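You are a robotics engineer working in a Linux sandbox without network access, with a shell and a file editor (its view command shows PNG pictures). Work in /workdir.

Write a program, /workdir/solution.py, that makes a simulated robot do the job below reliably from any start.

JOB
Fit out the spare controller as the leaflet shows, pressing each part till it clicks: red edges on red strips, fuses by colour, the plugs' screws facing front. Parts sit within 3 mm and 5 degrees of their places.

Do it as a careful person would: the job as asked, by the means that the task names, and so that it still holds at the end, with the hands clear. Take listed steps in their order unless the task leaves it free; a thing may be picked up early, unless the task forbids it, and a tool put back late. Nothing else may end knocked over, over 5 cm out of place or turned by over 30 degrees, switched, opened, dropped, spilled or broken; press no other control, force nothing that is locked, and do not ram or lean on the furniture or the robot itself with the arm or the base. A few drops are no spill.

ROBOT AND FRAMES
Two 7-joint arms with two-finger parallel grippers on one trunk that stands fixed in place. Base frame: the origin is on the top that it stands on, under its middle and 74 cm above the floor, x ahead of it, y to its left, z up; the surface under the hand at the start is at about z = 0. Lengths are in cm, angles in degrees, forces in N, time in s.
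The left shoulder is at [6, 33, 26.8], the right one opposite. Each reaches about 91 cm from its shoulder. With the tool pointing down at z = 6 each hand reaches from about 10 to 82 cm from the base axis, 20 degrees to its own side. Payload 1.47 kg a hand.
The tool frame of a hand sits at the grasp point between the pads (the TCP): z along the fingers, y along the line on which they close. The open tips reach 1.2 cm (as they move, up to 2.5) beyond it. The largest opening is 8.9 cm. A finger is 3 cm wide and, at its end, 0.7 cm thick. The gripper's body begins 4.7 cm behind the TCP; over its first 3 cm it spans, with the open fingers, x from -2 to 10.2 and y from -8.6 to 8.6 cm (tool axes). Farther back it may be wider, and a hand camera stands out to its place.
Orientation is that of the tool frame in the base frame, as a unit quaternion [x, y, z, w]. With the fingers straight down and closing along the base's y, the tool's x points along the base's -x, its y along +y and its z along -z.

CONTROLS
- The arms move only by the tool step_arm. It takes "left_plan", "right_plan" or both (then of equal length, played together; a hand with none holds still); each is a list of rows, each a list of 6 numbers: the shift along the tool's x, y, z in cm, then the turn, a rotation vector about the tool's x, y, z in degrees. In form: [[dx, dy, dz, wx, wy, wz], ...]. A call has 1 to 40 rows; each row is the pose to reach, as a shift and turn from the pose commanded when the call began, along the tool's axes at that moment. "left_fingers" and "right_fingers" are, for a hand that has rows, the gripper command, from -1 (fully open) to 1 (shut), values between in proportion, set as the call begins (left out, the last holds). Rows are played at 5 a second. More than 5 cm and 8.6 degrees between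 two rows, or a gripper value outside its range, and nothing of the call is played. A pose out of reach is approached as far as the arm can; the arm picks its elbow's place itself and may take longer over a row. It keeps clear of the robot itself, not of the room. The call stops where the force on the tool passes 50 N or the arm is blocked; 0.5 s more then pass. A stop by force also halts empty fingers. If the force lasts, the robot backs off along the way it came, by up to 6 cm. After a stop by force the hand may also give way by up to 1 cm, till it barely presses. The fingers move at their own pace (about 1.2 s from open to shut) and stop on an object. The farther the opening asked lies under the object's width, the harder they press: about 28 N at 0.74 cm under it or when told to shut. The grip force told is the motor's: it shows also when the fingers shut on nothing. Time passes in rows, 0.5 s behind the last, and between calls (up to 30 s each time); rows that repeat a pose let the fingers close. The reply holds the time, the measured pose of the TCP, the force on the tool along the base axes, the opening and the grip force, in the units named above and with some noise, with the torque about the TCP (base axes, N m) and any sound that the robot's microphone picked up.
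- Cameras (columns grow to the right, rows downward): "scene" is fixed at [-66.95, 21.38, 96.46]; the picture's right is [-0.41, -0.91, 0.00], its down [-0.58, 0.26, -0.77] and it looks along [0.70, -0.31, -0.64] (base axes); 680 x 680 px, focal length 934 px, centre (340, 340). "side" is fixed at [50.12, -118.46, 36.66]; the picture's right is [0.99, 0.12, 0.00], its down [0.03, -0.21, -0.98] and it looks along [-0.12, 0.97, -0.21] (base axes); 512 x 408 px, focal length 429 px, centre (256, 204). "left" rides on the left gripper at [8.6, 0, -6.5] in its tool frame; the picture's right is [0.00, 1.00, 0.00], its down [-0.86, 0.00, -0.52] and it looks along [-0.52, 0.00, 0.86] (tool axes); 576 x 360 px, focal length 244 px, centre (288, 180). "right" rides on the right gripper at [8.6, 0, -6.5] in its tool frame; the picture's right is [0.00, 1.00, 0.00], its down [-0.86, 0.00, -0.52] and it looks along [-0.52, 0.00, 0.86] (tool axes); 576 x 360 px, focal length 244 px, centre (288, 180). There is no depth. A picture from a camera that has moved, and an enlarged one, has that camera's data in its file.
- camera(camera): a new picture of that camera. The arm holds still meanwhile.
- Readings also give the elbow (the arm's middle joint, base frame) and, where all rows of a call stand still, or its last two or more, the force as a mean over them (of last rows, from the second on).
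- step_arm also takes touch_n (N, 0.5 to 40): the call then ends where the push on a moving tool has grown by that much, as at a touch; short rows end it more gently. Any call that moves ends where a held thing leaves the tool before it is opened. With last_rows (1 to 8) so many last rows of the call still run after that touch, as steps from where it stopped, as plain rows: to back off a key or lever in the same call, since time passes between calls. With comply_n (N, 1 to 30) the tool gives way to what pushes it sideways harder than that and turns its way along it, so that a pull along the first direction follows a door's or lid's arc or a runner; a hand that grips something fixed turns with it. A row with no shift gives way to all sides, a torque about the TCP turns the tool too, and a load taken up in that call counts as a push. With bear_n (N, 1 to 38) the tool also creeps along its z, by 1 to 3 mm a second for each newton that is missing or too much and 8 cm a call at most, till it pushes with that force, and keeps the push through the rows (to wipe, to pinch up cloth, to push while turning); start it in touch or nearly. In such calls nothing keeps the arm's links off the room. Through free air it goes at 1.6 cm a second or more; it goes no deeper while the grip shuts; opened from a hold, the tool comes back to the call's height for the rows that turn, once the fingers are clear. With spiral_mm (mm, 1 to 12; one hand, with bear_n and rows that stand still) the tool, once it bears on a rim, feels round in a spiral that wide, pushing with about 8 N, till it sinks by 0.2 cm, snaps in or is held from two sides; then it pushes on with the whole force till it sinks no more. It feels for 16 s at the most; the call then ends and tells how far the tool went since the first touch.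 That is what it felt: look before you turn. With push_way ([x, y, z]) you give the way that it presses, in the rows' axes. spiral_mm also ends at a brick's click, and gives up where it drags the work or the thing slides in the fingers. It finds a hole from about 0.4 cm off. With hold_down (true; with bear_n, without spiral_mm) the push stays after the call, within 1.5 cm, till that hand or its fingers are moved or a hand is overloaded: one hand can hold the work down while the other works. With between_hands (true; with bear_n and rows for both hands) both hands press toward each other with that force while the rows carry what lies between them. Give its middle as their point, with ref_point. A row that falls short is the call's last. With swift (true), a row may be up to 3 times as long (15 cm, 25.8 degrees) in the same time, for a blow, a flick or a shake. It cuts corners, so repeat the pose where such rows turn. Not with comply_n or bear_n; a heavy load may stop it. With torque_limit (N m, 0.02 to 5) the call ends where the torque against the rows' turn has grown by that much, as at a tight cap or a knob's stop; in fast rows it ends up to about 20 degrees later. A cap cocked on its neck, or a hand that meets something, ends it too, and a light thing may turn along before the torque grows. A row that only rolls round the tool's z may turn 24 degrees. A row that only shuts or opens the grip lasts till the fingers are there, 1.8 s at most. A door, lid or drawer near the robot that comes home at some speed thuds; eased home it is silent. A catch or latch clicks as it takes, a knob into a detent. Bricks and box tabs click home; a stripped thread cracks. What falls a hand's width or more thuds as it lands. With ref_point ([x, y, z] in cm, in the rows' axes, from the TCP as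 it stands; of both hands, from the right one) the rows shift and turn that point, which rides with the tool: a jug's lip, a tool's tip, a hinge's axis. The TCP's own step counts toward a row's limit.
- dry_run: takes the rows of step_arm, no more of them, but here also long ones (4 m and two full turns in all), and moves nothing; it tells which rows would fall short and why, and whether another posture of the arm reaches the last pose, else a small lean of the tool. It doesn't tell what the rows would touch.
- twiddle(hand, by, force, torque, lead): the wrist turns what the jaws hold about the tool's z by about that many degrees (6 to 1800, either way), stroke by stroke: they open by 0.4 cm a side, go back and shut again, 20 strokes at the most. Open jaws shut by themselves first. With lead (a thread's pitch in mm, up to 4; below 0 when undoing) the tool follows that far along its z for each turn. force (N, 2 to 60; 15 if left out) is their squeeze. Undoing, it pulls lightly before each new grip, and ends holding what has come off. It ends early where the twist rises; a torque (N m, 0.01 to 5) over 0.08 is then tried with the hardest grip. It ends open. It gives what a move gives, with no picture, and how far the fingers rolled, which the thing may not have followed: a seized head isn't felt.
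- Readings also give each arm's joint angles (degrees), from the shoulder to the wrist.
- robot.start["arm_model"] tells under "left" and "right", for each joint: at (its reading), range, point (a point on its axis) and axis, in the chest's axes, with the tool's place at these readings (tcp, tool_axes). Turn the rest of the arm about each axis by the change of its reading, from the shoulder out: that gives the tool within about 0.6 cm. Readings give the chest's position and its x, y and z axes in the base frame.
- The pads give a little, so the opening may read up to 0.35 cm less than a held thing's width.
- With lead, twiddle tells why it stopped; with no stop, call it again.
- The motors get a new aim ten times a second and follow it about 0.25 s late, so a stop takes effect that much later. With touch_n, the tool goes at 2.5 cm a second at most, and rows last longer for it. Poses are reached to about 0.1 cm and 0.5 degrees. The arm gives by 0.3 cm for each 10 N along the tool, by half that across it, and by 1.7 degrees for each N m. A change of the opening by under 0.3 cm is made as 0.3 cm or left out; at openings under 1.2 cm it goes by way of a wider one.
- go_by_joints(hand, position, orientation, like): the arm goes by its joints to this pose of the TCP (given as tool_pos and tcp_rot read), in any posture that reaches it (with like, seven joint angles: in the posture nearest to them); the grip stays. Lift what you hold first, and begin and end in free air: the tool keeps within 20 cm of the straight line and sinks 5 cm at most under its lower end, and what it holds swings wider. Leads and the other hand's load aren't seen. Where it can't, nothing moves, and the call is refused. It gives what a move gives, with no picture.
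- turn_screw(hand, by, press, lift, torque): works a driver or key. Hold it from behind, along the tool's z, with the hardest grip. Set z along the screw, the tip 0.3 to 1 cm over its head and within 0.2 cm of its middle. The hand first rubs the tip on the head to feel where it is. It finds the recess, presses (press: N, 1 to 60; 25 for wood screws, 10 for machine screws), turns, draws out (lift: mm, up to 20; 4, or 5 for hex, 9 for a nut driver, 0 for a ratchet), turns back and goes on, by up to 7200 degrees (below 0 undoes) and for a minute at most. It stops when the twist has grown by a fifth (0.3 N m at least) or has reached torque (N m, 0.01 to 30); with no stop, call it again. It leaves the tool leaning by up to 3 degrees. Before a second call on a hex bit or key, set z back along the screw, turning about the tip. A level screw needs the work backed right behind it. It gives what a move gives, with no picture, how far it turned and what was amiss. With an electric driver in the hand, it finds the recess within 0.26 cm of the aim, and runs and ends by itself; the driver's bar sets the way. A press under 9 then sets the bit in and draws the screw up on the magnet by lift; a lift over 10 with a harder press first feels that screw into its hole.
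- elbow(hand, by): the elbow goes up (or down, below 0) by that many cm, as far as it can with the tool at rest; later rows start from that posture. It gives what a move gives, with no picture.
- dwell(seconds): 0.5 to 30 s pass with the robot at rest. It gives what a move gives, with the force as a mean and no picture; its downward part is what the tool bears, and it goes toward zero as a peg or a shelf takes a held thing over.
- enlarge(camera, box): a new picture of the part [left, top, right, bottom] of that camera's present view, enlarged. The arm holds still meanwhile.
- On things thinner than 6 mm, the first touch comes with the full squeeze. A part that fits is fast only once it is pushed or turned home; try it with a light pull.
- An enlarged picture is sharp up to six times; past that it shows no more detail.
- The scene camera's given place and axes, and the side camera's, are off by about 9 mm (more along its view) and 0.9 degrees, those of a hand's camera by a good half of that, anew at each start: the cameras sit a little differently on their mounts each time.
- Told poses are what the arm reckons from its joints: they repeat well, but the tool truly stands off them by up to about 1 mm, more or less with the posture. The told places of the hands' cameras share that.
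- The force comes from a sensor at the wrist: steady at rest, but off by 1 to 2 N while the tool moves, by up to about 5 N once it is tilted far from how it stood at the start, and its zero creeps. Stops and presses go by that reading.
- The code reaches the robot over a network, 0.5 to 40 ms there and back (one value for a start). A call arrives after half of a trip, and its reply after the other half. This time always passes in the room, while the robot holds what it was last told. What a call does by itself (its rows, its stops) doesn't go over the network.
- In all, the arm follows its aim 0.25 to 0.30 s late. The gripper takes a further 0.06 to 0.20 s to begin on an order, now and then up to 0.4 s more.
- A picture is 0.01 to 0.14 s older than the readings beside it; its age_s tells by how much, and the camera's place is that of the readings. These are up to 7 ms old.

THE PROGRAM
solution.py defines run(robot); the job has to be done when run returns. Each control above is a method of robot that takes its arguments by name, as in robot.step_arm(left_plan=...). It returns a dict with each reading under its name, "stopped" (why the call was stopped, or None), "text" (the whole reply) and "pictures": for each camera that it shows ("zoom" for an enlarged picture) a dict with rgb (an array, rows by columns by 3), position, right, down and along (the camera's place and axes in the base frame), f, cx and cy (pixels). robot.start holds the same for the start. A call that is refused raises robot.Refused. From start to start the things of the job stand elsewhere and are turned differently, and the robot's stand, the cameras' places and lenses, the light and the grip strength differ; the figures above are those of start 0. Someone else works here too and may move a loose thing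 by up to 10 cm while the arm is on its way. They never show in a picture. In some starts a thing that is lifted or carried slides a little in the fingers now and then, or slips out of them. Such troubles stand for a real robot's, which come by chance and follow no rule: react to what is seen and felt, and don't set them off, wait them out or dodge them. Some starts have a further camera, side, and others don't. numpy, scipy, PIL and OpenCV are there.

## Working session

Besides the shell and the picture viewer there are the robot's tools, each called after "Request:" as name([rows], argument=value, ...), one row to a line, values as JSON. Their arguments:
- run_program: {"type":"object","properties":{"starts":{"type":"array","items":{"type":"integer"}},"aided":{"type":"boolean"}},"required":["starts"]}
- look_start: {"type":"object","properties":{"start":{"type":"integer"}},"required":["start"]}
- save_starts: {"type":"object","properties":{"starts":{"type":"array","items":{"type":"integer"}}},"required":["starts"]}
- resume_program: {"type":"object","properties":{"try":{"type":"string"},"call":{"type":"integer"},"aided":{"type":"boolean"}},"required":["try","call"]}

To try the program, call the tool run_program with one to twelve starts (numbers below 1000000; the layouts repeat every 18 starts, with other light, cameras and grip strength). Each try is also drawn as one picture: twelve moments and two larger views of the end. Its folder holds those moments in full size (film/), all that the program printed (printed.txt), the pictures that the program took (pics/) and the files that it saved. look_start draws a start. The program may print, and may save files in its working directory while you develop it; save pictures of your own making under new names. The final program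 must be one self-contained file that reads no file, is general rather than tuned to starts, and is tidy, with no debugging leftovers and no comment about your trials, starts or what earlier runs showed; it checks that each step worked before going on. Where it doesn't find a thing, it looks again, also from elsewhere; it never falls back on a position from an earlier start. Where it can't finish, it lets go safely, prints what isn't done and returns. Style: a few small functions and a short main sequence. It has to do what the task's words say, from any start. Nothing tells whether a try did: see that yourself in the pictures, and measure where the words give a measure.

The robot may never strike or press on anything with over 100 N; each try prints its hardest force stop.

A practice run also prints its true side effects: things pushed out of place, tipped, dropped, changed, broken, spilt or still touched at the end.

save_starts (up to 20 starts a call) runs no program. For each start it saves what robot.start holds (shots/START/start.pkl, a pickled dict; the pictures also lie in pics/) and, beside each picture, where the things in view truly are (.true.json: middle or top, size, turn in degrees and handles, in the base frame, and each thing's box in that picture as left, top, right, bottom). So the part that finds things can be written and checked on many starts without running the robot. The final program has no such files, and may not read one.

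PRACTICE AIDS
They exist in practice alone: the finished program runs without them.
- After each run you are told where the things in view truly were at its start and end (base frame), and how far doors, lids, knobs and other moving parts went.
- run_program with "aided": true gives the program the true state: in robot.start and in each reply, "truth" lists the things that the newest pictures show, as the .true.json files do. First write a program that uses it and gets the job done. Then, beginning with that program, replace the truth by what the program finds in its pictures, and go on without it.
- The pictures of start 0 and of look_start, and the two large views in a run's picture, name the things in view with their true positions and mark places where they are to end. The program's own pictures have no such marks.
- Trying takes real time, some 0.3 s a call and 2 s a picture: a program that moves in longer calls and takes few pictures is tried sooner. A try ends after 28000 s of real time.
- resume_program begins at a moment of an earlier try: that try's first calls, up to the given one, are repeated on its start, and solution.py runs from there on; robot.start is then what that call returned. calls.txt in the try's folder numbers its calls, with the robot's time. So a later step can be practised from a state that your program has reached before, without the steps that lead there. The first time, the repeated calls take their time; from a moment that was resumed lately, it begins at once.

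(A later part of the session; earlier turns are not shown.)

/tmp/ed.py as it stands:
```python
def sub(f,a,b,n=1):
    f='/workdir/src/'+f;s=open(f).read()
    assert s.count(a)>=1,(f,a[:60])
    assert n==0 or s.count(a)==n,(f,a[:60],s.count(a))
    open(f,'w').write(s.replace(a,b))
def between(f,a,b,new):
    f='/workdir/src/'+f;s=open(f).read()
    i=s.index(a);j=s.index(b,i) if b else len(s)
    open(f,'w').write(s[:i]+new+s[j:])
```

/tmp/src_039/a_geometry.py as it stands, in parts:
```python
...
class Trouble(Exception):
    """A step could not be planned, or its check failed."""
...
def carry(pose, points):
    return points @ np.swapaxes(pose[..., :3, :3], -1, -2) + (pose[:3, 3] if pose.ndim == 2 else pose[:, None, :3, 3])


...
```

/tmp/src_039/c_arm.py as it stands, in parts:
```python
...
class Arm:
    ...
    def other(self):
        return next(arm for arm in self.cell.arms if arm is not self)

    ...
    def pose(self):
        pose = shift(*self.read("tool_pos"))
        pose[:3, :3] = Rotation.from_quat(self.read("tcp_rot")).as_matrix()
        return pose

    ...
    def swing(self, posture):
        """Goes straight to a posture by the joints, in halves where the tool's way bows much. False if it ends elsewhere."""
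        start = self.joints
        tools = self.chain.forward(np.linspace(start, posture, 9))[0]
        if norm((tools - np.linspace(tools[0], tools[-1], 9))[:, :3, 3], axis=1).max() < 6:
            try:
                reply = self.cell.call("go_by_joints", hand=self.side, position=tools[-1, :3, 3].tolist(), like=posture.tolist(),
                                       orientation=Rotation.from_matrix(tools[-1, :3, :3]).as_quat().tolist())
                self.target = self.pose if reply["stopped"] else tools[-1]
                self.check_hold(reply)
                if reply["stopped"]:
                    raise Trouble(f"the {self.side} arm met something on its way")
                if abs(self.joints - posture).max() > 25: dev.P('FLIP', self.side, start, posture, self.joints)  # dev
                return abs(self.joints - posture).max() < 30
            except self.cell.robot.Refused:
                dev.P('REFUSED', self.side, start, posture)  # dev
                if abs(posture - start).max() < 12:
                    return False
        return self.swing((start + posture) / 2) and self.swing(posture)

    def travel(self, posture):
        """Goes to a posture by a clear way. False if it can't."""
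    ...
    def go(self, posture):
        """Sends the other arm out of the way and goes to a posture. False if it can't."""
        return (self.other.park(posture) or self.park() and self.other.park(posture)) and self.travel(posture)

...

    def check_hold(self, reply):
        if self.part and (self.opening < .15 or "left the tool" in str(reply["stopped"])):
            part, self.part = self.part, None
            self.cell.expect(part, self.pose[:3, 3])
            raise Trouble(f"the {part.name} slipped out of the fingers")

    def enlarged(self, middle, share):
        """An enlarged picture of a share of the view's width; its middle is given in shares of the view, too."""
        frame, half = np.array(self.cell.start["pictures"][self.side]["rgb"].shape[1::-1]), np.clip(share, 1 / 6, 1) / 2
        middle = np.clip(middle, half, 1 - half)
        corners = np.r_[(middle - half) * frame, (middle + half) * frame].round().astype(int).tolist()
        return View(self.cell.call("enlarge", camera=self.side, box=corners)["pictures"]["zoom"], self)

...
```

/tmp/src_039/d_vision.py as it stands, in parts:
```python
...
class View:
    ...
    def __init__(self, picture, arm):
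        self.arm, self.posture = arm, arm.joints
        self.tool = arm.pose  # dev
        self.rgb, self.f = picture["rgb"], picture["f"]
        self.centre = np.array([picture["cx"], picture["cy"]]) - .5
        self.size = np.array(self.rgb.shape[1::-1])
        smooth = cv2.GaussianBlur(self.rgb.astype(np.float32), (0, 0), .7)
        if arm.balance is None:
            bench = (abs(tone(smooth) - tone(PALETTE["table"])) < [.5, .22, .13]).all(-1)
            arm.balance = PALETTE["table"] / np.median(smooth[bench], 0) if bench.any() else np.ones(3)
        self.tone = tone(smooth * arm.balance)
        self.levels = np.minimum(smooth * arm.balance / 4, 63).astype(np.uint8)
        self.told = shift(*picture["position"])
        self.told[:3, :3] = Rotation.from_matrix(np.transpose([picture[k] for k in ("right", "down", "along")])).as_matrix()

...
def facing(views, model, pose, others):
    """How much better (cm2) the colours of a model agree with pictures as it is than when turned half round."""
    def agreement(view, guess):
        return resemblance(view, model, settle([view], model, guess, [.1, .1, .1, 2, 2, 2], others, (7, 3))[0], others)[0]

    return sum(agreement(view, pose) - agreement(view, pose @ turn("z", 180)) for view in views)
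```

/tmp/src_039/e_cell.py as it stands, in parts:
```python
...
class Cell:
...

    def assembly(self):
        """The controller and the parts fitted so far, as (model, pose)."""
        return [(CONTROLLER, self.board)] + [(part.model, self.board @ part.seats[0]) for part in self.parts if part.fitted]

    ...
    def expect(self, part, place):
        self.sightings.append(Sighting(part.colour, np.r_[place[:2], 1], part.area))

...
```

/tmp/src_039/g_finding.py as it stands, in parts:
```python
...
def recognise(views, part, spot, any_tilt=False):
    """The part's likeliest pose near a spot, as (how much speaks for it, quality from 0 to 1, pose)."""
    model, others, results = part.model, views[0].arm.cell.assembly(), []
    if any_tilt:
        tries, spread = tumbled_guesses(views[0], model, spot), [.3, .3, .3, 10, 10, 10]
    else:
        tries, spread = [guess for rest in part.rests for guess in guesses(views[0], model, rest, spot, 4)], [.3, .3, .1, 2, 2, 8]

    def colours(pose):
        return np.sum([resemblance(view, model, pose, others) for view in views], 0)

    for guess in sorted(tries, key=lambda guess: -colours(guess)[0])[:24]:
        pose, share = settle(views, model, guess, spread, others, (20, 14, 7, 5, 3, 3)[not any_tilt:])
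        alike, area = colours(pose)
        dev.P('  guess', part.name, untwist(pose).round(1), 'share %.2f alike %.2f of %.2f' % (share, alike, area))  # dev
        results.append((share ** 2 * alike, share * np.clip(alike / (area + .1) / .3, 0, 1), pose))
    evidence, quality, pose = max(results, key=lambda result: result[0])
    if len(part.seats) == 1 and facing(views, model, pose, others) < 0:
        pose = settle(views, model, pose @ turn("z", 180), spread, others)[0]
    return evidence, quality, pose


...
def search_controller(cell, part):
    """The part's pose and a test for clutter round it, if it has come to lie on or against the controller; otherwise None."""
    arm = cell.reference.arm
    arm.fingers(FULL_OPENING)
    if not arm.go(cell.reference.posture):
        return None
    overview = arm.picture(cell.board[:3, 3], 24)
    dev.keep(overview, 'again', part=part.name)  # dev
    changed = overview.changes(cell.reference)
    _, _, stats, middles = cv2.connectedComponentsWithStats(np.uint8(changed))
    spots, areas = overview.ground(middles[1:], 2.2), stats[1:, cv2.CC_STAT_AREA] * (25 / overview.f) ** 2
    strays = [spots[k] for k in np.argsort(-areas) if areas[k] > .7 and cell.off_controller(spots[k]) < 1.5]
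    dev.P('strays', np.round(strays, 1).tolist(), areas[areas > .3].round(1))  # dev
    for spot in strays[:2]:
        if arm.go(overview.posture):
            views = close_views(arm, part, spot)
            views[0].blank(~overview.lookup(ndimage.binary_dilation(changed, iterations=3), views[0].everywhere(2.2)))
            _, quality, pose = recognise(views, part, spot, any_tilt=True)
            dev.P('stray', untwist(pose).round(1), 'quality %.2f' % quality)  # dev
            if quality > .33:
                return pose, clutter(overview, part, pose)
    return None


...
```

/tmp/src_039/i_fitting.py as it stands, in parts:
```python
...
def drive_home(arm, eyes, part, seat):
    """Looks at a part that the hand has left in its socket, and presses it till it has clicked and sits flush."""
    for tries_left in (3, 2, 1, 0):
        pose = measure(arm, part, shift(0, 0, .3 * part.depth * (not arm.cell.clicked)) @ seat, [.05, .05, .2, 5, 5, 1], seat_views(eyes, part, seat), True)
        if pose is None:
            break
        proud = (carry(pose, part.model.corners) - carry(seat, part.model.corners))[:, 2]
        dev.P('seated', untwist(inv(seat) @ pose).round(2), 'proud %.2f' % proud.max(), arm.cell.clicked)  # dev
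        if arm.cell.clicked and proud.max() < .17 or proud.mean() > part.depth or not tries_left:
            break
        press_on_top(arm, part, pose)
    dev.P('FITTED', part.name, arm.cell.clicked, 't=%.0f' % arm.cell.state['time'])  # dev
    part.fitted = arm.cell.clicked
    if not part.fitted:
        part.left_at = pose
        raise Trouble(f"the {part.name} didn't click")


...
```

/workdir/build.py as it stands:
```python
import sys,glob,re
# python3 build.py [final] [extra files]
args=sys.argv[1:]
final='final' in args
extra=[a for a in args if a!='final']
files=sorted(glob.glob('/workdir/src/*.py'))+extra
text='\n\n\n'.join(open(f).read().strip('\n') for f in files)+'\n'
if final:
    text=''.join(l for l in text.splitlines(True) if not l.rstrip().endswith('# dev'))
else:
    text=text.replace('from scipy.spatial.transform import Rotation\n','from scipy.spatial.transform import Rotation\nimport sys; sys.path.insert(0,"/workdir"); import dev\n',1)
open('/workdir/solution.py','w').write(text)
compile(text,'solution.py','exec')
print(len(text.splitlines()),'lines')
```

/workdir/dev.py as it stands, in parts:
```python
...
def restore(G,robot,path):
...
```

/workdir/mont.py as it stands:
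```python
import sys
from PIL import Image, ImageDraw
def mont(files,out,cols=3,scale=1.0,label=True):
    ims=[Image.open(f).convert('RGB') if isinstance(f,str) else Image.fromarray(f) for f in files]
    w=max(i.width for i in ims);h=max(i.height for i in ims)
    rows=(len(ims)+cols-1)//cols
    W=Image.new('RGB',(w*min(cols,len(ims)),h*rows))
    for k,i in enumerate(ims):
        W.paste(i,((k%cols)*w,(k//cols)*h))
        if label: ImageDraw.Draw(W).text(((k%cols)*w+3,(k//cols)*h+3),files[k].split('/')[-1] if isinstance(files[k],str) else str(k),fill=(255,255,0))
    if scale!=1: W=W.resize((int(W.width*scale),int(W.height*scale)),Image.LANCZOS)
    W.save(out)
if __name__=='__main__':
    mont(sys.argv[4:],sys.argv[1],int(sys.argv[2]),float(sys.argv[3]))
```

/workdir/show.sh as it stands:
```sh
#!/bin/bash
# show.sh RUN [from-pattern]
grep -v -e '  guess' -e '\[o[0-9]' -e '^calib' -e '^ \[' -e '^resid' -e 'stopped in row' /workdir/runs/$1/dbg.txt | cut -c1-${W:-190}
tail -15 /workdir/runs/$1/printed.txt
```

```bash
cd /workdir && R=runs/040_start44; python3 mont.py v/t2.png 3 1 $R/o030*_0.png $R/o031*_0.png $R/o042*_0.png $R/o030*_1.png $R/o031*_1.png $R/o042*_1.png; grep -h -A9 '^lined.*seat \[-5.4  -4' runs/04*/dbg.txt runs/038*/dbg.txt runs/039*/dbg.txt| grep -e lined -e 'bear' -e seated -e snap | cut -c1-110 | head -150
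```

```text
lined [ 0.02 -0.03  0.82 -0.2   0.1  -0.16] rim 0.59 seat [-5.4  -4.    1.46]
  bear 5 {} [-5.45 -4.01  2.03] [-1.2 -0.3  4.8] t=748
  bear 15 {} [-5.44 -4.    1.94] [-1.2 -1.2 14.9] t=750
  bear 11 {'spiral_mm': 2} [-5.45 -4.01  1.92] [-4.1 -2.4  8.9] t=767
  bear 15 {} [-5.44 -4.01  1.9 ] [-0.5 -1.4 14.8] t=769
  bear 2 {} [-5.4  -4.01  1.96] [0.3 2.5 1.4] t=771
seated [ 0.01 -0.    0.49  0.52  5.7  -0.31] proud 0.75 False
lined [ 0.02 -0.    0.8   0.07 -0.17 -0.11] rim 0.59 seat [-5.4  -4.    1.46]
  bear 5 {} [-5.33 -3.98  2.05] [-0.2  0.4  5.6] t=1091
  bear 15 {} [-5.35 -3.99  1.96] [-1.5  2.6 15.7] t=1093
  bear 11 {'spiral_mm': 2} [-5.37 -3.99  1.8 ] [-3.5 -1.   7. ] t=1110
  bear 15 {} [-5.36 -3.99  1.77] [-2.8  1.3 15.7] t=1112
  bear 2 {} [-5.37 -3.98  1.77] [-1.9 -2.   2. ] t=1114
seated [ 0.02 -0.01  0.29  0.16 -1.07 -0.45] proud 0.34 False
lined [ 0.03  0.08  0.82  0.41 -0.09 -0.09] rim 0.59 seat [-5.4  -4.    1.46]
  bear 5 {} [-5.44 -3.92  2.01] [ 2.2 -2.4  5.3] t=1240
  bear 15 {} [-5.41 -3.91  1.82] [-0.7 -1.5 14.7] t=1242
  bear 2 {} [-5.41 -3.91  1.82] [ 0.8  3.2 -1.2] t=1244
seated [-0.01 -0.01  0.25 -0.84  0.7  -0.39] proud 0.30 False
   ~ step_arm #698 t=1260.2 ['heard: snap']
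  bear 15 {} [-5.68 -4.03  5.07] [-0.2  0.3 13.1] t=1260
  bear 15 {} [-5.68 -4.03  5.05] [-0.9 -0.1 15.3] t=1262
lined [ 0.03 -0.08  0.8  -0.11  0.19  0.21] rim 0.59 seat [-5.4  -4.    1.46]
  bear 5 {} [-5.44 -3.96  2.01] [-1.3  0.5  4.4] t=855
  bear 15 {} [-5.42 -3.98  1.91] [-0.9 -0.3 14.6] t=857
  bear 2 {} [-5.41 -3.98  1.91] [-0.2  2.2  2.1] t=859
seated [-0.05 -0.01  0.46  0.06 12.89  0.27] proud 1.02 False
  bear 15 {} [-5.58 -4.    5.36] [-0.5  0.5 14.4] t=876
  bear 22 {} [-5.64 -4.01  5.24] [ 0.5  0.3 19.9] t=878
  bear 28 {} [-5.66 -4.01  5.2 ] [-0.9  0.  28.3] t=880
lined [ 0.02 -0.02  0.78  0.24 -0.17  0.26] rim 0.59 seat [-5.4  -4.    1.46]
  bear 5 {} [-5.27 -4.01  2.04] [0.7 0.2 4.5] t=1172
  bear 15 {} [-5.33 -4.04  1.95] [-1.1  2.1 15.6] t=1174
  bear 11 {'spiral_mm': 2} [-5.4  -4.02  1.79] [-3.6  2.4 12.7] t=1191
  bear 15 {} [-5.39 -4.01  1.78] [-0.5  1.9 16. ] t=1193
  bear 2 {} [-5.39 -4.01  1.79] [ 1.4 -2.1  2. ] t=1195
seated [ 0.01  0.01  0.37  1.17 -1.99  0.56] proud 0.48 False
lined [-0.01 -0.01  0.8  -0.04  0.13  0.05] rim 0.59 seat [-5.4  -4.    1.46]
  bear 5 {} [-5.44 -3.98  2.05] [2.1 0.3 4.5] t=1288
  bear 15 {} [-5.47 -3.96  1.98] [ 0.  -1.5 15. ] t=1290
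  bear 11 {'spiral_mm': 2} [-5.45 -3.97  1.82] [-1.5 -5.3 10.3] t=1307
  bear 15 {} [-5.43 -3.96  1.82] [ 0.4 -1.7 14.9] t=1309
  bear 2 {} [-5.44 -3.97  1.83] [ 0.4  2.8 -0.1] t=1311
seated [-0.01  0.01  0.36  0.43  0.69 -0.64] proud 0.40 False
lined [ 0.09  0.06  0.76 -0.07  0.03  0.05] rim 0.59 seat [-5.4  -4.    1.46]
  bear 5 {} [-5.28 -3.99  2.05] [-1.1  2.   5.7] t=796
  bear 15 {} [-5.27 -4.    2.03] [ 0.   3.3 15.7] t=798
  bear 11 {'spiral_mm': 2} [-5.37 -3.98  1.91] [-8.   4.7  9.2] t=815
  bear 15 {} [-5.36 -3.97  1.9 ] [ 0.   1.5 13.5] t=817
  bear 2 {} [-5.37 -3.98  1.94] [ 2.1 -0.8  1.4] t=819
seated [-0.1  -0.02  0.72 -0.28 21.08  0.51] proud 1.58 False
lined [ 0.07 -0.01  0.75 -0.08  0.05  0.03] rim 0.59 seat [-5.4  -4.    1.46]
  bear 5 {} [-5.34 -4.    2.01] [-1.   1.7  5.5] t=864
  bear 15 {} [-5.34 -4.    1.97] [ 0.2  2.6 14.9] t=866
  bear 11 {'spiral_mm': 2} [-5.34 -4.02  1.96] [-1.1  2.   8.8] t=883
  bear 15 {} [-5.35 -4.03  1.93] [-0.9  0.5 14.3] t=885
lined [ 0.07  0.01  0.78 -0.03 -0.24 -0.09] rim 0.59 seat [-5.4  -4.    1.46]
  bear 5 {} [-5.27 -4.02  2.06] [-1.1  1.7  4.9] t=904
  bear 15 {} [-5.26 -4.02  1.98] [ 0.1  3.  15. ] t=906
   ~ step_arm #553 t=912.5 ['the left tool went since the first touch: [0.04, 0.01, 0.02]', 'stopped in row 7 
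  bear 11 {'spiral_mm': 3} [-5.29 -4.02  2.  ] [-0.7  1.5  1.7] t=912
  bear 15 {} [-5.28 -4.02  1.94] [-0.2  2.4 15.2] t=914
lined [-0.03 -0.01  0.73 -0.07  0.16  0.33] rim 0.59 seat [-5.4  -4.    1.46]
  bear 5 {} [-5.41 -4.    2.04] [-0.9  1.7  5.8] t=929
  bear 15 {} [-5.37 -4.02  1.94] [-0.8  1.5 13.8] t=931
  bear 11 {'spiral_mm': 4} [-5.32 -3.99  1.99] [11.7 10.1  7.6] t=948
  bear 15 {} [-5.32 -4.    1.95] [ 1.3  1.6 13.5] t=950
lined [-0.07  0.    0.78 -0.19 -0.09 -0.05] rim 0.59 seat [-5.4  -4.    1.46]
  bear 5 {} [-5.48 -4.06  2.  ] [-0.4  1.4  4. ] t=1066
  bear 15 {} [-5.49 -4.03  1.86] [-2.1  0.9 15. ] t=1068
  bear 2 {} [-5.37 -4.04  1.94] [1.8 1.4 2.6] t=1069
seated [-0.08 -0.02  0.71 -0.07 20.49  0.47] proud 1.56 False
lined [ 0.1  -0.04  0.8   0.02  0.1   0.05] rim 0.59 seat [-5.4  -4.    1.46]
  bear 5 {} [-5.26 -4.    2.04] [-0.6 -0.1  4.4] t=1122
  bear 15 {} [-5.27 -4.    2.  ] [ 0.2  3.1 15.1] t=1124
  bear 11 {'spiral_mm': 2} [-5.43 -4.    1.88] [ 4.1 -1.3  4.9] t=1141
  bear 15 {} [-5.39 -4.    1.77] [ 0.3  2.4 15.2] t=1143
  bear 2 {} [-5.4  -4.    1.77] [ 1.7 -2.1 -0.3] t=1145
seated [-0.02 -0.01  0.35  0.69  0.34  0.36] proud 0.38 False
lined [ 0.02  0.01  0.75 -0.07  0.08  0.01] rim 0.59 seat [-5.4  -4.    1.46]
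  bear 5 {} [-5.32 -3.98  2.02] [-0.5 -0.9  4.3] t=867
  bear 15 {} [-5.38 -3.97  1.81] [ 1.3 -0.9 11.2] t=869
  bear 2 {} [-5.38 -3.97  1.81] [ 1.1 -1.3  2.3] t=870
seated [ 0.03  0.    0.35  0.25 -1.17  0.01] proud 0.41 False
  bear 15 {} [-5.6  -3.98  5.34] [-1.5  1.3 14.6] t=885
   ~ step_arm #527 t=887.0 ['heard: snap']
  bear 22 {} [-5.68 -3.98  4.97] [-0.9  1.1 19.9] t=887
lined [-0.01  0.02  0.79  0.18 -0.02  0.09] rim 0.59 seat [-5.4  -4.    1.46]
  bear 5 {} [-5.47 -4.02  2.01] [-0.7  0.1  4.5] t=616
  bear 15 {} [-5.48 -4.02  1.93] [-0.7 -1.9 15.6] t=617
   ~ step_arm #432 t=624.7 ['the right tool went since the first touch: [-0.01, -0.02, 0.02]', 'stopped in row
  bear 11 {'spiral_mm': 2} [-5.43 -4.02  1.94] [ 1.3 -0.5  1.1] t=625
  bear 15 {} [-5.46 -4.02  1.84] [-0.1 -2.4 16.2] t=627
  bear 20 {} [-5.43 -4.01  1.71] [-0.1 -0.1 18.7] t=629
  bear 24 {} [-5.23 -3.99  1.19] [ 0.2 -1.8 22.5] t=630
  bear 2 {} [-5.25 -3.99  1.22] [ 2.3 -1.7  3. ] t=632
lined [-0.02 -0.03  0.72 -0.19 -0.11  0.19] rim 0.59 seat [-5.4  -4.    1.46]
  bear 5 {} [-5.47 -4.04  2.03] [1.7 0.3 2.7] t=679
  bear 15 {} [-5.46 -3.99  1.87] [-0.7 -0.9 14.6] t=681
  bear 20 {} [-5.29 -4.02  1.36] [-0.8 -3.3 21.9] t=682
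  bear 24 {} [-5.33 -3.97  1.09] [ 0.   0.2 22. ] t=684
  bear 2 {} [-5.34 -3.96  1.13] [ 3.  -0.3  2.4] t=686
lined [0.04 0.1  0.78 0.27 0.04 0.19] rim 0.59 seat [-5.4  -4.    1.46]
  bear 5 {} [-5.27 -4.    2.04] [0.  0.7 4.6] t=669
  bear 15 {} [-5.21 -4.01  1.98] [-0.8  1.9 14.5] t=671
  bear 11 {'spiral_mm': 2} [-5.42 -4.02  1.88] [-3.4  9.   9.6] t=688
  bear 15 {} [-5.41 -4.03  1.84] [-0.8  2.2 13.8] t=690
  bear 20 {} [-5.39 -4.03  1.72] [-0.3  0.2 19.2] t=691
  bear 24 {} [-5.3  -4.01  1.32] [ 0.7 -0.1 21.3] t=693
  bear 2 {} [-5.31 -4.    1.35] [ 1.2 -1.7  2.3] t=695
lined [ 0.03 -0.02  0.84 -0.22 -0.1   0.12] rim 0.59 seat [-5.4  -4.    1.46]
  bear 5 {} [-5.35 -4.03  1.96] [0.2 0.6 4.1] t=671
   ~ step_arm #470 t=672.6 ['heard: snap']
  bear 15 {} [-5.36 -4.02  1.56] [ 0.7 -0.2 12.2] t=673
  bear 15 {} [-5.37 -4.02  1.47] [-1.6 -1.8 17.6] t=675
  bear 15 {} [-5.37 -4.02  1.46] [-3.6  1.7 17.8] t=676
  bear 2 {} [-5.37 -4.02  1.46] [1.6 2.3 2. ] t=678
seated [ 0.01 -0.04  0.01 -1.07 -0.22 -0.27] proud 0.05 True
lined [-0.01 -0.01  0.8   0.05 -0.07 -0.04] rim 0.59 seat [-5.4  -4.    1.46]
  bear 5 {} [-5.43 -4.04  2.06] [-1.1  0.2  5.3] t=759
  bear 15 {} [-5.45 -4.03  1.95] [-0.2 -1.9 15.4] t=761
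  bear 11 {'spiral_mm': 2} [-5.44 -4.02  1.93] [-2.8 -7.1 11.4] t=778
  bear 15 {} [-5.43 -4.02  1.91] [ 0.3 -1.4 13.8] t=780
  bear 20 {} [-5.4  -4.02  1.76] [ 0.1  0.5 16.5] t=782
  bear 24 {} [-5.22 -4.    1.3 ] [-1.4 -1.3 23.9] t=784
  bear 2 {} [-5.25 -4.01  1.33] [0.6 2.4 2.7] t=786
lined [ 0.06 -0.    0.76  0.02 -0.26  0.12] rim 0.59 seat [-5.4  -4.    1.46]
  bear 5 {} [-5.43 -4.02  2.03] [-0.8  0.4  5.4] t=831
  bear 15 {} [-5.4  -4.03  1.93] [-0.4 -1.8 16.7] t=833
  bear 11 {'spiral_mm': 2} [-5.35 -4.01  1.93] [-1.6  3.7  7.5] t=850
  bear 15 {} [-5.37 -4.02  1.91] [-1.1 -0.7 15.9] t=852
  bear 20 {} [-5.36 -4.01  1.89] [ 1.1 -0.6 19.3] t=854
  bear 24 {} [-5.32 -3.98  1.62] [ 0.  -1.1 22.2] t=856
  bear 2 {} [-5.32 -3.99  1.62] [ 2.8  2.1 -0.7] t=858
lined [ 0.02 -0.03  0.78 -0.37  0.02 -0.13] rim 0.59 seat [-5.4  -4.    1.46]
  bear 5 {} [-5.41 -4.01  2.02] [ 0.7 -1.4  3.6] t=812
  bear 15 {} [-5.38 -3.98  1.89] [-1.3  0.8 14.8] t=814
  bear 20 {} [-5.38 -3.96  1.76] [ 0.1 -1.2 18.4] t=816
  bear 24 {} [-5.23 -3.99  1.25] [-1.7 -0.5 24.1] t=818
  bear 2 {} [-5.25 -3.99  1.27] [ 1.  -3.8  1.8] t=820
seated [-0.04  0.01  0.3   0.37  8.46 -0.11] proud 0.68 False
  bear 15 {} [-5.51 -3.93  5.34] [-0.2  0.  14.3] t=835
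lined [-0.01 -0.03  0.78 -0.25 -0.21 -0.07] rim 0.59 seat [-5.4  -4.    1.46]
  bear 5 {} [-5.33 -4.    1.97] [-0.1  0.3  4.9] t=826
  bear 15 {} [-5.37 -3.99  1.76] [ 0.2  1.4 15.2] t=828
   ~ step_arm #551 t=830.0 ['heard: snap']
  bear 20 {} [-5.35 -4.01  1.45] [ 1.5  2.1 19.7] t=830
  bear 20 {} [-5.36 -4.01  1.44] [-0.1  1.5 21.4] t=832
  bear 2 {} [-5.36 -4.01  1.44] [ 1.  -1.4  2.5] t=834
seated [ 0.01 -0.02  0.01 -0.47  0.09 -0.52] proud 0.02 True
```

View /workdir/v/t2.png

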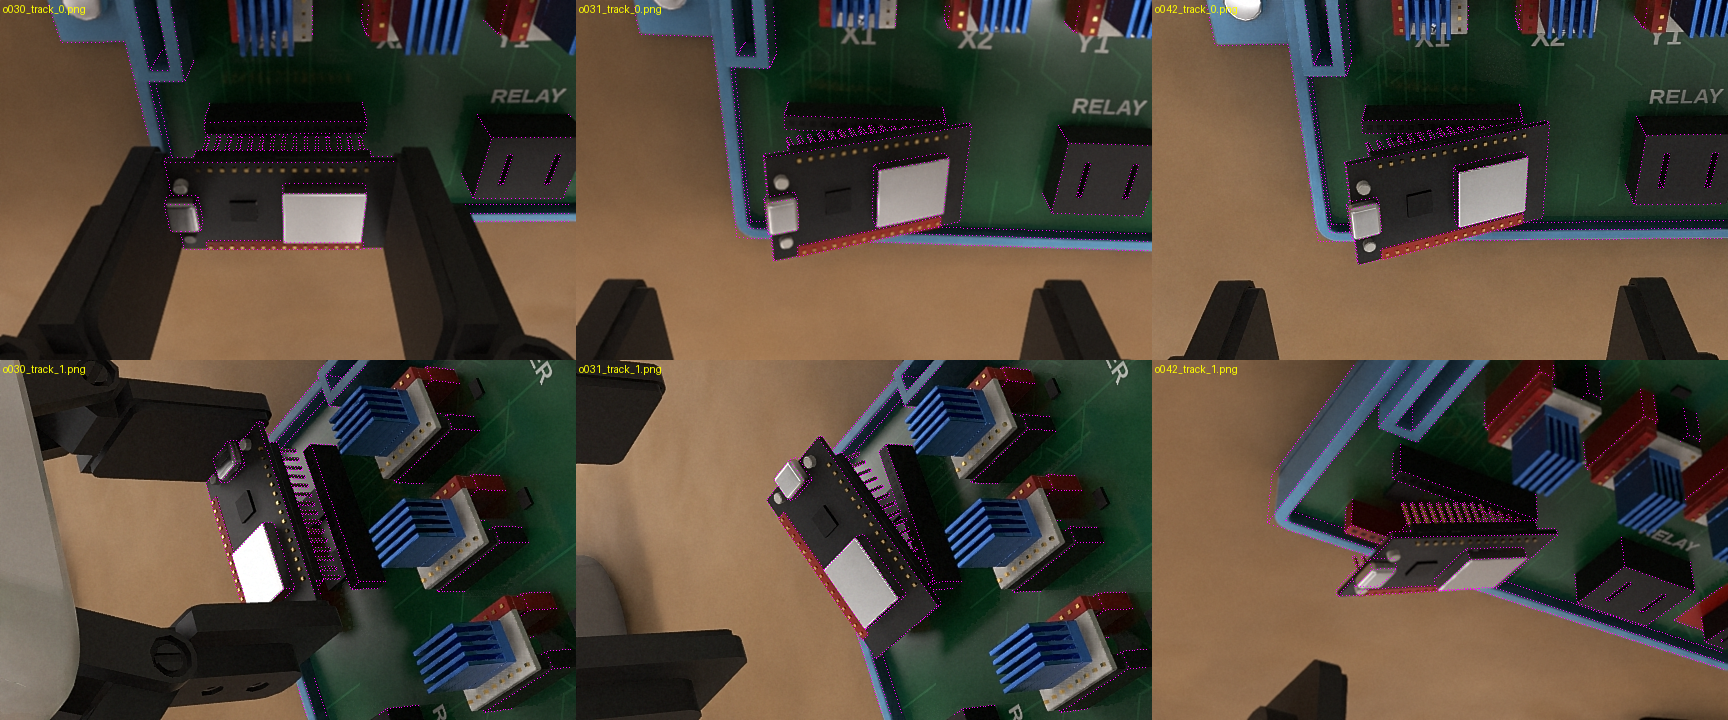

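```bash
cd /workdir && W=150 ./show.sh 040_start42 | awk '/===== stepper driver 1/,/===== stepper driver 4/' | grep -v -e '^facing' -e '^track' -e '  bear' -e FLIP| head -80; echo; W=150 ./show.sh 040_start43 | awk '/===== stepper driver 1/,/===== stepper driver 4/' | grep -v -e '^facing' -e '  bear' | head -90;  W=150 ./show.sh 040_start43 | awk '/===== 6-pole/,/===== fan bridge/' | grep -v -e '^facing' -e '  bear' | head -40
```

```text
===== stepper driver 1 t=114.9 cpu 38
inspect left [ 18.  -13.9   1. ] stepper driver 1 quality 0.65 t=134 False
ways []
ways ['5.0 l loose 1.4', '5.1 l loose 1.4', '5.1 l loose 1.4', '5.3 l loose 1.4']
hover left [-0.01 -0.03 -0.02  0.06  0.03  0.02] share 0.75 tilt 15
grasp 1.11 2.165398756147394 16.3 [-2.8  3.   7.9]
TROUBLE stepper driver 1 the fingers missed the stepper driver 1 t=168
strays [[19.0, -14.2, 2.2]] [3.1]
stray [ 19.6 -13.2   1.3  35.5 -99.8  27.1] quality 0.69
ways []
ways ['3.2 l loose 1.4', '3.5 l loose 1.4', '3.5 l loose 1.4', '3.6 l loose 1.4']
hover left [ 0.06  0.15  0.28  0.44 -0.58  0.18] share 0.74 tilt 0
grasp 1.76 2.030000000000001 2.6 [-1.8  2.6  4. ]
TROUBLE stepper driver 1 the stepper driver 1 is caught t=228
strays [[19.0, -14.2, 2.2]] [3.5]
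stray [ 19.7 -13.4   1.7  37.3 -99.2  28.7] quality 0.25
inspect right [ 34.2 -31.3   1. ] stepper driver 1 quality 0.54 t=278 False
ways ['3.1 l low 1.4', '3.6 l low 1.4', '4.1 r low 1.4', '4.1 r low 1.4']
hover left [ 0.01 -0.02  0.04  0.48 -0.13 -0.1 ] share 0.47 tilt 14
grasp 2.05 2.03 27.6 [-0.1 -0.1 -0.5]
take 1.27 1.3 [-0.7 -1.9  0.1] [ 0.8  0.  -0.6] [0. 0. 0. 0. 0. 0.]
watch True hidden 0.24 own 0.26 bearing 30
lined [-0.   -0.    0.75  0.17 -0.1  -0.1 ] rim 0.58 seat [-5.6   0.8   1.47]
   ~ step_arm #202 t=359.9 ['heard: snap']
seated [-0.04  0.03  0.02  0.14  2.02 -0.11] proud 0.04 True
FITTED stepper driver 1 True t=366
===== stepper driver 2 t=366.4 cpu 150
inspect right [ 49.8 -15.8   1. ] stepper driver 2 quality 0.63 t=380 False
ways ['2.1 l low 1.4', '2.2 r low 1.4', '2.4 l low 1.4', '4.0 l low 1.4']
hover left [ 0.   -0.04  0.02 -0.35 -0.07  0.11] share 0.81 tilt 14
grasp 2.05 2.03 27.7 [ 0.1  0.1 -0.7]
take 1.32 1.3 [-1.  -2.2  0.6] [ 1.2  0.3 -1.1] [0. 0. 0. 0. 0. 0.]
watch True hidden 0.21 own 0.26 bearing 30
lined [-0.   -0.    0.83 -0.12  0.02  0.11] rim 0.58 seat [-2.8   0.8   1.47]
seated [-0.03  0.03  0.38  3.01 -6.94  0.06] proud 0.52 False
   ~ step_arm #278 t=492.9 ['heard: snap']
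seated [-0.01  0.03 -0.    0.38  0.96  0.02] proud 0.02 True
FITTED stepper driver 2 True t=500
===== stepper driver 3 t=500.0 cpu 181
inspect left [ 18.1 -14.4   1. ] stepper driver 3 quality 0.76 t=519 False
ways []
ways ['4.8 l loose 1.4', '4.9 l loose 1.4', '4.9 l loose 1.4', '5.0 l loose 1.4']
hover left [-0.    0.01  0.01  0.09 -0.02 -0.19] share 0.76 tilt 15
grasp 1.35 2.1659566595421618 14.4 [-4.8  6.   7.2]
TROUBLE stepper driver 3 the stepper driver 3 is caught t=556
strays [[18.4, -13.7, 2.2]] [2.9 0.3]
stray [ 18.3 -12.3   1.1  61.  -91.1  46.9] quality 0.71
ways []
ways ['4.9 r loose 1.0', '4.9 l loose 1.0', '4.9 r loose 1.0', '5.0 l loose 1.0']
hover right [-0.01 -0.06  0.03  0.05  0.28  0.01] share 0.71 tilt 13
grasp 0.89 2.0299999999999994 0.0 [0.  0.5 0.5]
TROUBLE stepper driver 3 the fingers missed the stepper driver 3 t=609
strays [] [1.4]
inspect left [ 18.1 -14.4   1. ] stepper driver 3 quality 0.00 t=626 False
inspect left [17.5 -1.   1. ] stepper driver 3 quality 0.75 t=648 False
ways ['3.9 l low 1.4', '4.9 l low 1.4', '5.6 r low 1.4', '6.2 r low 1.4']
hover left [ 0.    0.07  0.07  0.18  0.12 -0.17] share 0.57 tilt 15
grasp 2.05 2.03 28.3 [-0.1 -0.2  0.2]
REFUSED left [ 63.5  -3.2   1.4 142.8  16.3  49.1  46.6] [ 49.025  -2.968  18.68  154.756  21.517 -10.689  -2.013]
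REFUSED left [ 64.5  -3.    1.7 148.9  17.9  18.8  22.9] [ 49.025  -2.968  18.68  154.756  21.517 -10.689  -2.013]
take 1.27 1.3 [-0.4 -2.   0.5] [ 0.6  0.5 -1. ] [ 0.   0.  -0.1  0.   0.   0. ]
watch True hidden 0.16 own 0.24 bearing 55
lined [-0.02 -0.03  0.76 -0.01  0.13 -0.18] rim 0.58 seat [-0.    0.8   1.47]
   ~ step_arm #397 t=748.3 ['heard: snap']
seated [0.   0.02 0.01 0.43 0.16 0.25] proud 0.02 True
FITTED stepper driver 3 True t=755
===== stepper driver 4 t=754.8 cpu 315

===== stepper driver 1 t=128.5 cpu 50
inspect right [ 27.7 -22.2   1. ] stepper driver 1 quality 0.69 t=150 False
ways ['2.0 l low 1.4', '2.6 l low 1.4', '3.5 l low 1.4', '3.7 r low 1.4']
hover left [ 0.02  0.06  0.06  0.19 -0.05  0.02] share 0.89 tilt 14
grasp 1.25 2.03 0.0 [0.1 0.1 0.5]
TROUBLE stepper driver 1 the fingers missed the stepper driver 1 t=176
strays [] []
inspect left [26.3 -2.   1. ] stepper driver 1 quality 0.74 t=188 False
ways []
ways ['5.1 l loose 1.4', '5.1 l loose 1.4', '5.2 l loose 1.4', '5.4 l loose 1.4']
hover left [ 0.01  0.01 -0.    0.26  0.03  0.26] share 0.80 tilt 20
grasp 2.0 2.1600840774907204 25.3 [0.4 0.4 0.3]
put down [24. 15.  0.] 0 49
strays [] []
inspect right [24.  15.6  1. ] stepper driver 1 quality 0.71 t=240 False
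ways ['3.4 r low 1.4', '3.9 r low 1.4', '4.0 l low 1.4', '4.0 l low 1.4']
hover right [-0.    0.04 -0.03  0.21  0.28  0.  ] share 0.77 tilt 14
grasp 2.05 2.03 27.9 [ 0.2 -0.4  0. ]
track [[0.1, 0.05, -0.03, 0.1, 0.95, -0.34], [0.0, -0.0, -0.0, -0.0, 0.0, 0.0], [-0.09, 0.04, 0.07, 0.01, -0.01, -0.01]] [0.719 0.761]
take 1.27 1.3 [-0.1  0.9  0.2] [ 0.8  0.  -0.4] [0. 0. 0. 0. 0. 0.]
track [[0.04, -0.03, -0.0, -0.07, 1.14, -0.04], [0.0, -0.0, -0.0, -0.0, 0.0, -0.0]] [0.727]
watch True hidden 0.18 own 0.24 bearing 0
track [[-0.0, -0.01, -0.02, -0.6, -0.29, -0.24], [0.03, -0.02, -0.01, -0.05, -0.02, 0.03], [-0.01, -0.02, -0.03, 0.03, -0.05, -0.1]] [0.749 0.81  0.73
track [[-0.03, 0.0, 0.02, -0.24, 0.32, 0.04], [0.01, -0.02, 0.0, -0.03, -0.03, 0.03], [-0.01, -0.02, -0.04, 0.02, -0.05, -0.1]] [0.767 0.804 0.772 0.6
lined [ 0.1   0.    0.85 -0.01 -0.23 -0.01] rim 0.58 seat [-5.6   0.8   1.47]
   ~ step_arm #210 t=318.8 ['heard: snap']
track [[0.01, 0.02, -0.01, 0.17, 2.28, -0.0], [0.01, -0.02, -0.01, 0.02, 0.0, -0.0], [-0.02, -0.02, -0.04, 0.01, -0.07, -0.09]] [0.798 0.819 0.844 0.7
seated [-0.05  0.02  0.01 -0.17  2.28 -0.04] proud 0.05 True
FITTED stepper driver 1 True t=325
===== stepper driver 2 t=325.2 cpu 105
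inspect right [ 8.6 20.8  1. ] stepper driver 2 quality 0.79 t=343 False
ways []
ways ['3.1 r loose 1.4', '3.2 r loose 1.4', '3.4 r loose 1.4', '3.5 l loose 1.4']
hover right [-0.   -0.02 -0.05  0.18  0.28 -0.23] share 0.76 tilt 13
table at 0.021864447957255617
grasp 2.05 2.0300000000000002 27.9 [0.3 0.2 0.7]
put down [24. 15.  0.] 0 49
inspect right [24.3 14.4  1. ] stepper driver 2 quality 0.65 t=405 False
ways ['1.9 r low 1.4', '2.6 l low 1.4', '2.7 l low 1.4', '2.9 r low 1.4']
hover right [ 0.   -0.02 -0.02  0.02  0.09 -0.01] share 0.56 tilt 15
grasp 2.05 2.03 28.6 [ 0.4 -0.1  0.4]
TROUBLE stepper driver 2 the stepper driver 2 slipped out of the fingers t=434
strays [[15.6, -10.2, 2.2], [15.1, 4.5, 2.2], [15.0, 2.2, 2.2]] [1.8 1.7 0.3 6. ]
stray [  16.   -10.3    2.8  119.3 -114.7   47.7] quality 0.12
stray [  15.3    3.6    2.9 -138.8   20.7   27.8] quality 0.08
inspect right [7.9 9.2 1. ] stepper driver 2 quality 0.64 t=535 False
ways ['5.3 l low 1.4', '5.7 l low 1.4']
REFUSED left [  3.  -17.4  74.1 157.   76.7  -9.8 -11.2] [ 11.284  -4.215  96.946 166.    105.112 -49.525 -45.519]
REFUSED left [  3.  -17.4  74.1 157.   76.7  -9.8 -11.2] [  7.142 -10.807  85.523 161.5    90.906 -29.662 -28.359]
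REFUSED left [  5.8 -14.4  79.2 159.5  83.3 -19.5 -19.1] [  7.142 -10.807  85.523 161.5    90.906 -29.662 -28.359]
ways ['1.3 r loose 1.4', '1.6 r loose 1.4', '1.8 r loose 1.4', '2.0 r loose 1.4']
hover right [ 0.    0.04 -0.02  0.1  -0.01  0.25] share 0.71 tilt 0
table at 0.0321872052440586
grasp 2.05 2.03 27.9 [0.6 0.4 0. ]
put down [30. 18.  0.] 0 49
strays [[15.7, -10.8, 2.2], [15.1, 2.3, 2.2], [15.2, 4.4, 2.2]] [0.8 0.9 2.5 0.6]
stray [ 16.3 -10.3   2.4  98.2 -99.4  30. ] quality 0.06
stray [ 15.4   2.8   3.4 173.1 -37.1 -16.2] quality 0.00
inspect left [29.5 18.4  1. ] stepper driver 2 quality 0.74 t=680 False
ways ['3.0 r low 1.4', '3.6 r low 1.4', '4.1 r low 1.4', '4.2 l low 1.4']
hover right [0.02 0.   0.03 0.48 0.12 0.5 ] share 0.72 tilt 15
grasp 2.05 2.03 27.9 [0.9 0.2 0.2]
track [[-0.05, 0.06, -0.02, -0.21, -0.13, 1.42], [-0.0, 0.0, 0.0, 0.0, -0.0, 0.0], [0.03, -0.07, -0.06, -0.04, 0.02, -0.01]] [0.779 0.737]
take 1.32 1.3 [1.  1.6 0.9] [-0.1  0.3 -0.4] [0. 0. 0. 0. 0. 0.]
track [[-0.02, 0.04, -0.11, -1.3, -0.73, -0.1], [-0.0, 0.0, -0.0, -0.0, -0.0, -0.0]] [0.866]
watch True hidden 0.28 own 0.24 bearing -30
track [[0.0, -0.01, -0.02, 0.34, 0.74, 0.39], [0.01, 0.01, 0.0, 0.04, 0.0, -0.05], [0.0, 0.03, -0.03, 0.14, -0.01, -0.07]] [0.736 0.782 0.758 0.802]
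track [[0.0, 0.0, 0.0, 0.15, -0.09, 0.19], [0.0, 0.02, 0.0, 0.04, -0.03, -0.05], [0.0, 0.03, -0.03, 0.14, 0.0, -0.07]] [0.749 0.765 0.77  0.799]
lined [ 0.03 -0.02  0.82 -0.14 -0.06 -0.19] rim 0.58 seat [-2.8   0.8   1.47]
   ~ step_arm #398 t=764.1 ['heard: snap']
track [[0.01, -0.02, -0.02, -0.64, 1.98, -0.31], [-0.02, 0.04, 0.01, 0.01, 0.01, -0.03], [-0.0, 0.02, -0.03, 0.14, -0.04, -0.05]] [0.621 0.787 0.8   0
seated [ 0.05  0.01  0.02 -0.62 -1.99  0.29] proud 0.06 True
FITTED stepper driver 2 True t=771
===== stepper driver 3 t=771.1 cpu 340
inspect right [18.3 11.7  1. ] stepper driver 3 quality 0.68 t=792 False
ways ['2.4 r low 1.4', '3.5 l low 1.4', '3.5 r low 1.4', '3.9 l low 1.4']
hover right [-0.    0.01 -0.01  0.04 -0.2   0.04] share 0.81 tilt 15
grasp 2.05 2.03 27.7 [0.4 0.4 0.4]
track [[0.07, -0.06, 0.02, 0.21, 5.09, 0.3], [-0.0, -0.0, -0.0, 0.0, -0.0, 0.0], [0.24, -0.01, 0.38, -0.0, 0.02, 0.0]] [0.232 0.577]
TROUBLE stepper driver 3 the stepper driver 3 isn't where it should be in the fingers t=834
REFUSED right [ 58.4  12.7   0.2 130.8 139.   23.2  14.9] [ 66.563  17.325  -1.102 118.196  21.536  45.123 -99.897]
put down [24. 15.  0.] 0 34
strays [] []
inspect right [24.2 14.7  1. ] stepper driver 3 quality 0.78 t=869 False
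ways ['2.5 r low 1.4', '3.3 r low 1.4', '3.8 r low 1.4', '3.8 l low 1.4']
hover right [ 0.    0.   -0.01  0.08 -0.05 -0.01] share 0.84 tilt 15
grasp 2.05 2.03 27.7 [0.9 0.3 0.1]
track [[0.07, -0.03, -0.09, 0.94, -0.43, -0.22], [0.0, -0.0, -0.0, -0.0, 0.0, -0.0], [-0.01, -0.01, -0.02, 0.01, -0.01, 0.03]] [0.788 0.477]
take 1.32 1.3 [0.1 0.9 0.1] [0.7 0.6 0.3] [0. 0. 0. 0. 0. 0.]
track [[0.12, 0.04, -0.06, -1.37, -0.9, -0.24], [0.0, 0.0, -0.0, -0.0, -0.0, -0.0]] [0.909]
===== 6-pole plug t=1950.9 cpu 901
inspect left [ 13.5 -18.3   1. ] 6-pole plug quality 0.69 t=1973 False
ways ['0.7 l top 1.4', '1.7 l top 1.4', '3.1 l top 1.4', '3.9 l top 1.4']
hover left [ 0.01  0.03  0.    0.4   0.05 -0.15] share 0.69 tilt 0
grasp 3.05 3.048 27.5 [-0.7  1.5  0.2]
TROUBLE 6-pole plug the hand finds no way to the seat of the 6-pole plug t=2023
put down [24. 15.  0.] 0 49
strays [[16.0, -10.9, 2.2]] [1.]
stray [ 16.3  -9.7   2.9 141.6 100.4  11.8] quality 0.00
inspect right [24.2 14.9  1. ] 6-pole plug quality 0.77 t=2085 False
ways ['1.7 r top 1.4', '1.7 l top 1.4', '2.7 r top 1.4', '2.8 l top 1.4']
hover right [ 0.02  0.01 -0.    0.18 -0.09 -0.07] share 0.65 tilt 0
grasp 3.05 3.048 27.5 [0.3 0.6 1. ]
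track [[-0.23, -0.05, 0.09, -0.29, -0.15, 0.04], [-0.0, -0.0, 0.0, -0.0, 0.0, 0.0]] [0.582]
watch True hidden 0.33 own 0.17 bearing 55
track [[0.14, -0.03, -0.1, 0.49, 0.44, 0.4], [-0.06, -0.01, -0.01, -0.01, 0.02, -0.05], [0.05, -0.0, 0.01, -0.0, -0.13, 0.03]] [0.481 0.726 0.573 0.71
track [[-0.0, -0.02, -0.01, -0.15, -0.1, -0.0], [-0.07, 0.03, 0.02, -0.02, 0.03, -0.05], [0.05, -0.01, 0.02, -0.01, -0.12, 0.03]] [0.528 0.729 0.562 0
lined [-0.01  0.03  0.97  0.25  0.12  0.13] rim 0.78 seat [5.   5.   1.32]
   ~ step_arm #1094 t=2145.0 ['heard: snap']
track [[0.01, -0.0, -0.03, 0.1, -0.23, -0.05], [-0.03, -0.01, -0.0, -0.04, 0.02, -0.04], [0.03, 0.03, -0.02, 0.06, -0.05, 0.01]] [0.603 0.711 0.585 0.
seated [ 0.   -0.    0.03  0.23 -0.1   0.05] proud 0.03 True
FITTED 6-pole plug True t=2152
===== fan bridge t=2151.7 cpu 1039
```

```bash
cd /workdir && grep -h -m3 'held thing' runs/040_start44/calls.txt | cut -c1-300; python3 - <<'E'
from ed import *
sub('d_vision.py','''        self.arm, self.posture = arm, arm.joints
''','''        self.arm, self.posture, self.other_posture = arm, arm.joints, arm.other.joints
''')
sub('g_finding.py','''    if not arm.go(cell.reference.posture):
        return None
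    overview''','''    if not arm.go(cell.reference.posture):
        return None
    arm.other.travel(cell.reference.other_posture)      # so that its shadow falls as it did
    overview''')
sub('g_finding.py','''    model, others, results = part.model, views[0].arm.cell.assembly(), []
''','''    model, cell, results = part.model, views[0].arm.cell, [(0, 0, np.eye(4))]
    others = cell.assembly()
    twins = [carry(cell.board @ twin.seats[0], twin.model.middle) for twin in cell.parts if twin.fitted and twin.colour == part.colour]
''')
sub('g_finding.py','''        results.append((share ** 2 * alike, share * np.clip(alike / (area + .1) / .3, 0, 1), pose))
''','''        if all(norm((carry(pose, model.middle) - twin)[:2]) > .9 for twin in twins):
            results.append((share ** 2 * alike, share * np.clip(alike / (area + .1) / .3, 0, 1), pose))
''')
sub('g_finding.py','''    """The part's likeliest pose near a spot, as (how much speaks for it, quality from 0 to 1, pose)."""
''','''    """The part's likeliest pose near a spot, as (how much speaks for it, quality from 0 to 1, pose). Fitted parts don't count."""
''')
sub('g_finding.py','''    if len(part.seats) == 1 and facing(views''','''    if quality and len(part.seats) == 1 and facing(views''')
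# a part that leaves either hand
between('c_arm.py','    def check_hold(self, reply):','    def enlarged','')
sub('c_arm.py','self.check_hold(reply)','self.cell.check_hold(reply)',2)
sub('e_cell.py','''    def assembly(self):''','''    def check_hold(self, reply):
        for arm in self.arms:
            if arm.part and (arm.opening < .15 or "left the tool" in str(reply["stopped"])):
                part, arm.part = arm.part, None
                self.expect(part, arm.pose[:3, 3])
                raise Trouble(f"the {part.name} slipped out of the fingers")

    def assembly(self):''')
sub('i_fitting.py','''        if arm.cell.clicked and proud.max() < .17 or proud.mean() > part.depth or not tries_left:
''','''        if arm.cell.clicked and proud.max() < .17 or proud.min() > part.depth - .1 or not tries_left:
''')
E
grep -h '^seated' runs/03[3-9]*/dbg.txt runs/04*/dbg.txt | grep False | python3 -c "
import sys,re,numpy as np
R=[]
for l in sys.stdin:
    v=[float(x) for x in re.findall(r'-?\d+\.?\d*',l)]
    R.append(v)
R=np.array(R);print(len(R));np.set_printoptions(suppress=True,linewidth=150)
print(R[np.argsort(-R[:,2])][:25]);print(R[np.argsort(-np.hypot(R[:,0],R[:,1]))][:8])"
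```

```text
87
[[-0.1  -0.02  0.72 -0.28 21.08  0.51  1.58]
 [-0.08 -0.02  0.71 -0.07 20.49  0.47  1.56]
 [ 0.01 -0.    0.49  0.52  5.7  -0.31  0.75]
 [-0.04  0.07  0.49  4.27 -0.68  0.51  0.57]
 [-0.   -0.06  0.48 -3.2   0.22 -0.25  0.54]
 [-0.01  0.07  0.47  2.17 -1.01 -0.17  0.52]
 [ 0.   -0.03  0.47  0.04 -1.16 -0.66  0.49]
 [-0.05 -0.01  0.46  0.06 12.89  0.27  1.02]
 [ 0.03  0.04  0.46  3.46  0.76 -0.36  0.53]
 [ 0.   -0.    0.45  0.32 -1.06 -0.08  0.47]
 [ 0.02  0.08  0.45  2.72 -0.76  0.27  0.51]
 [-0.03 -0.02  0.45 -0.36 -1.41 -0.12  0.49]
 [-0.04 -0.    0.44  1.05 11.76 -0.27  0.96]
 [-0.02  0.08  0.43  3.79 -1.9  -0.27  0.52]
 [-0.    0.05  0.42  1.07  0.7   0.01  0.45]
 [-0.03 -0.04  0.42 -1.08  0.23  0.17  0.44]
 [-0.03  0.04  0.4   0.95 -0.87  0.3   0.43]
 [-0.04 -0.    0.4   0.01 11.02 -0.11  0.87]
 [-0.02  0.03  0.4   3.42 -7.9  -0.12  0.56]
 [-0.06 -0.01  0.39  0.09 10.94 -0.39  0.87]
 [-0.04 -0.    0.39  2.58  9.42 -0.18  0.85]
 [ 0.02  0.11  0.39  2.83  0.02  0.22  0.43]
 [-0.03  0.03  0.38  3.01 -6.94  0.06  0.52]
 [ 0.   -0.01  0.37 -0.82  4.66  0.74  0.58]
 [ 0.01  0.01  0.37  1.17 -1.99  0.56  0.48]]
[[-0.28  0.05 -0.39 -0.09  7.44 -0.15 -0.13]
 [ 0.02  0.11  0.39  2.83  0.02  0.22  0.43]
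 [-0.1  -0.02  0.72 -0.28 21.08  0.51  1.58]
 [ 0.08  0.03  0.29  7.7  -2.97 -0.27  0.46]
 [-0.02  0.08  0.43  3.79 -1.9  -0.27  0.52]
 [ 0.02  0.08  0.45  2.72 -0.76  0.27  0.51]
 [-0.08 -0.02  0.71 -0.07 20.49  0.47  1.56]
 [-0.04  0.07  0.49  4.27 -0.68  0.51  0.57]]
```

```bash
cd /workdir && python3 - <<'E'
from ed import *
sub('e_cell.py','''(arm.opening < .15 or "left the tool" in str(reply["stopped"]))''','''(arm.opening < .15 or f"({arm.side} hand): the held thing left" in reply["text"])''')
sub('c_arm.py','''                if abs(self.joints - posture).max() > 25: dev.P('FLIP', self.side, start, posture, self.joints)  # dev
                return abs(self.joints - posture).max() < 30
''','''                miss, lean = self.joints - posture, np.radians(posture[1])
                miss[[0, 2]] = miss[0] + miss[2] * np.cos(lean), miss[2] * np.sin(lean)     # these joints line up at no lean
                if abs(miss).max() > 25: dev.P('FLIP', self.side, start, posture, self.joints)  # dev
                return abs(miss).max() < 30
''')
E
sed -n 497,508p runs/040_start44/calls.txt | cut -c1-160; ls exp | tail -5; cat exp/e40.py | head -30
```

```text
497 796.1 s step_arm
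498 798.0 s step_arm
499 814.8 s step_arm
500 816.7 s step_arm
501 818.6 s step_arm
502 819.8 s step_arm
503 821.3 s step_arm
504 821.3 s enlarge
505 821.3 s enlarge
506 825.3 s step_arm
507 827.0 s step_arm
508 827.7 s step_arm
e6.py
e7.py
e8.py
survey.py
tools.py
def run(robot):
    cell = dev.restore(globals(), robot, '035_start13/ck06')
    part = cell.parts[5]; part.fitted=False; cell.clicked=True
    seat = cell.board @ part.seats[0]
    arm = min(cell.arms,key=lambda a:norm((a.pose-seat)[:3,3]))
    arm.rise(-2)
    def look():
        pose = measure(arm, part, seat, [.05, .05, .2, 3, 3, 1], seat_views([arm,arm.other], part, seat), True)
        tr=cell.state['truth'];tr=tr['things'] if isinstance(tr,dict) else tr
        dev.P('SEAT',cell.state['time'],untwist(inv(seat) @ pose).round(2),[x for x in tr if x['name']=='processor board'])
        return pose
    for k in range(4):
        pose=look();cell.call('dwell',seconds=12)
    press_on_top(arm,part,pose)
    for k in range(4):
        look();cell.call('dwell',seconds=20)
```

```bash
cd /workdir && cat > exp/e42.py <<'E'
def run(robot):
    cell = dev.restore(globals(), robot, '040_start44/ck05')
    part = cell.parts[5]; cell.clicked=False
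    seat = cell.board @ part.seats[0]
    for a in cell.arms: a.target=a.pose
    arm = min(cell.arms,key=lambda a:norm((a.pose-seat)[:3,3]))
    try: drive_home(arm,[arm,arm.other],part,seat)
    except Trouble as t: print(t)
E
python3 build.py exp/e42.py
```

```text
1703 lines
```

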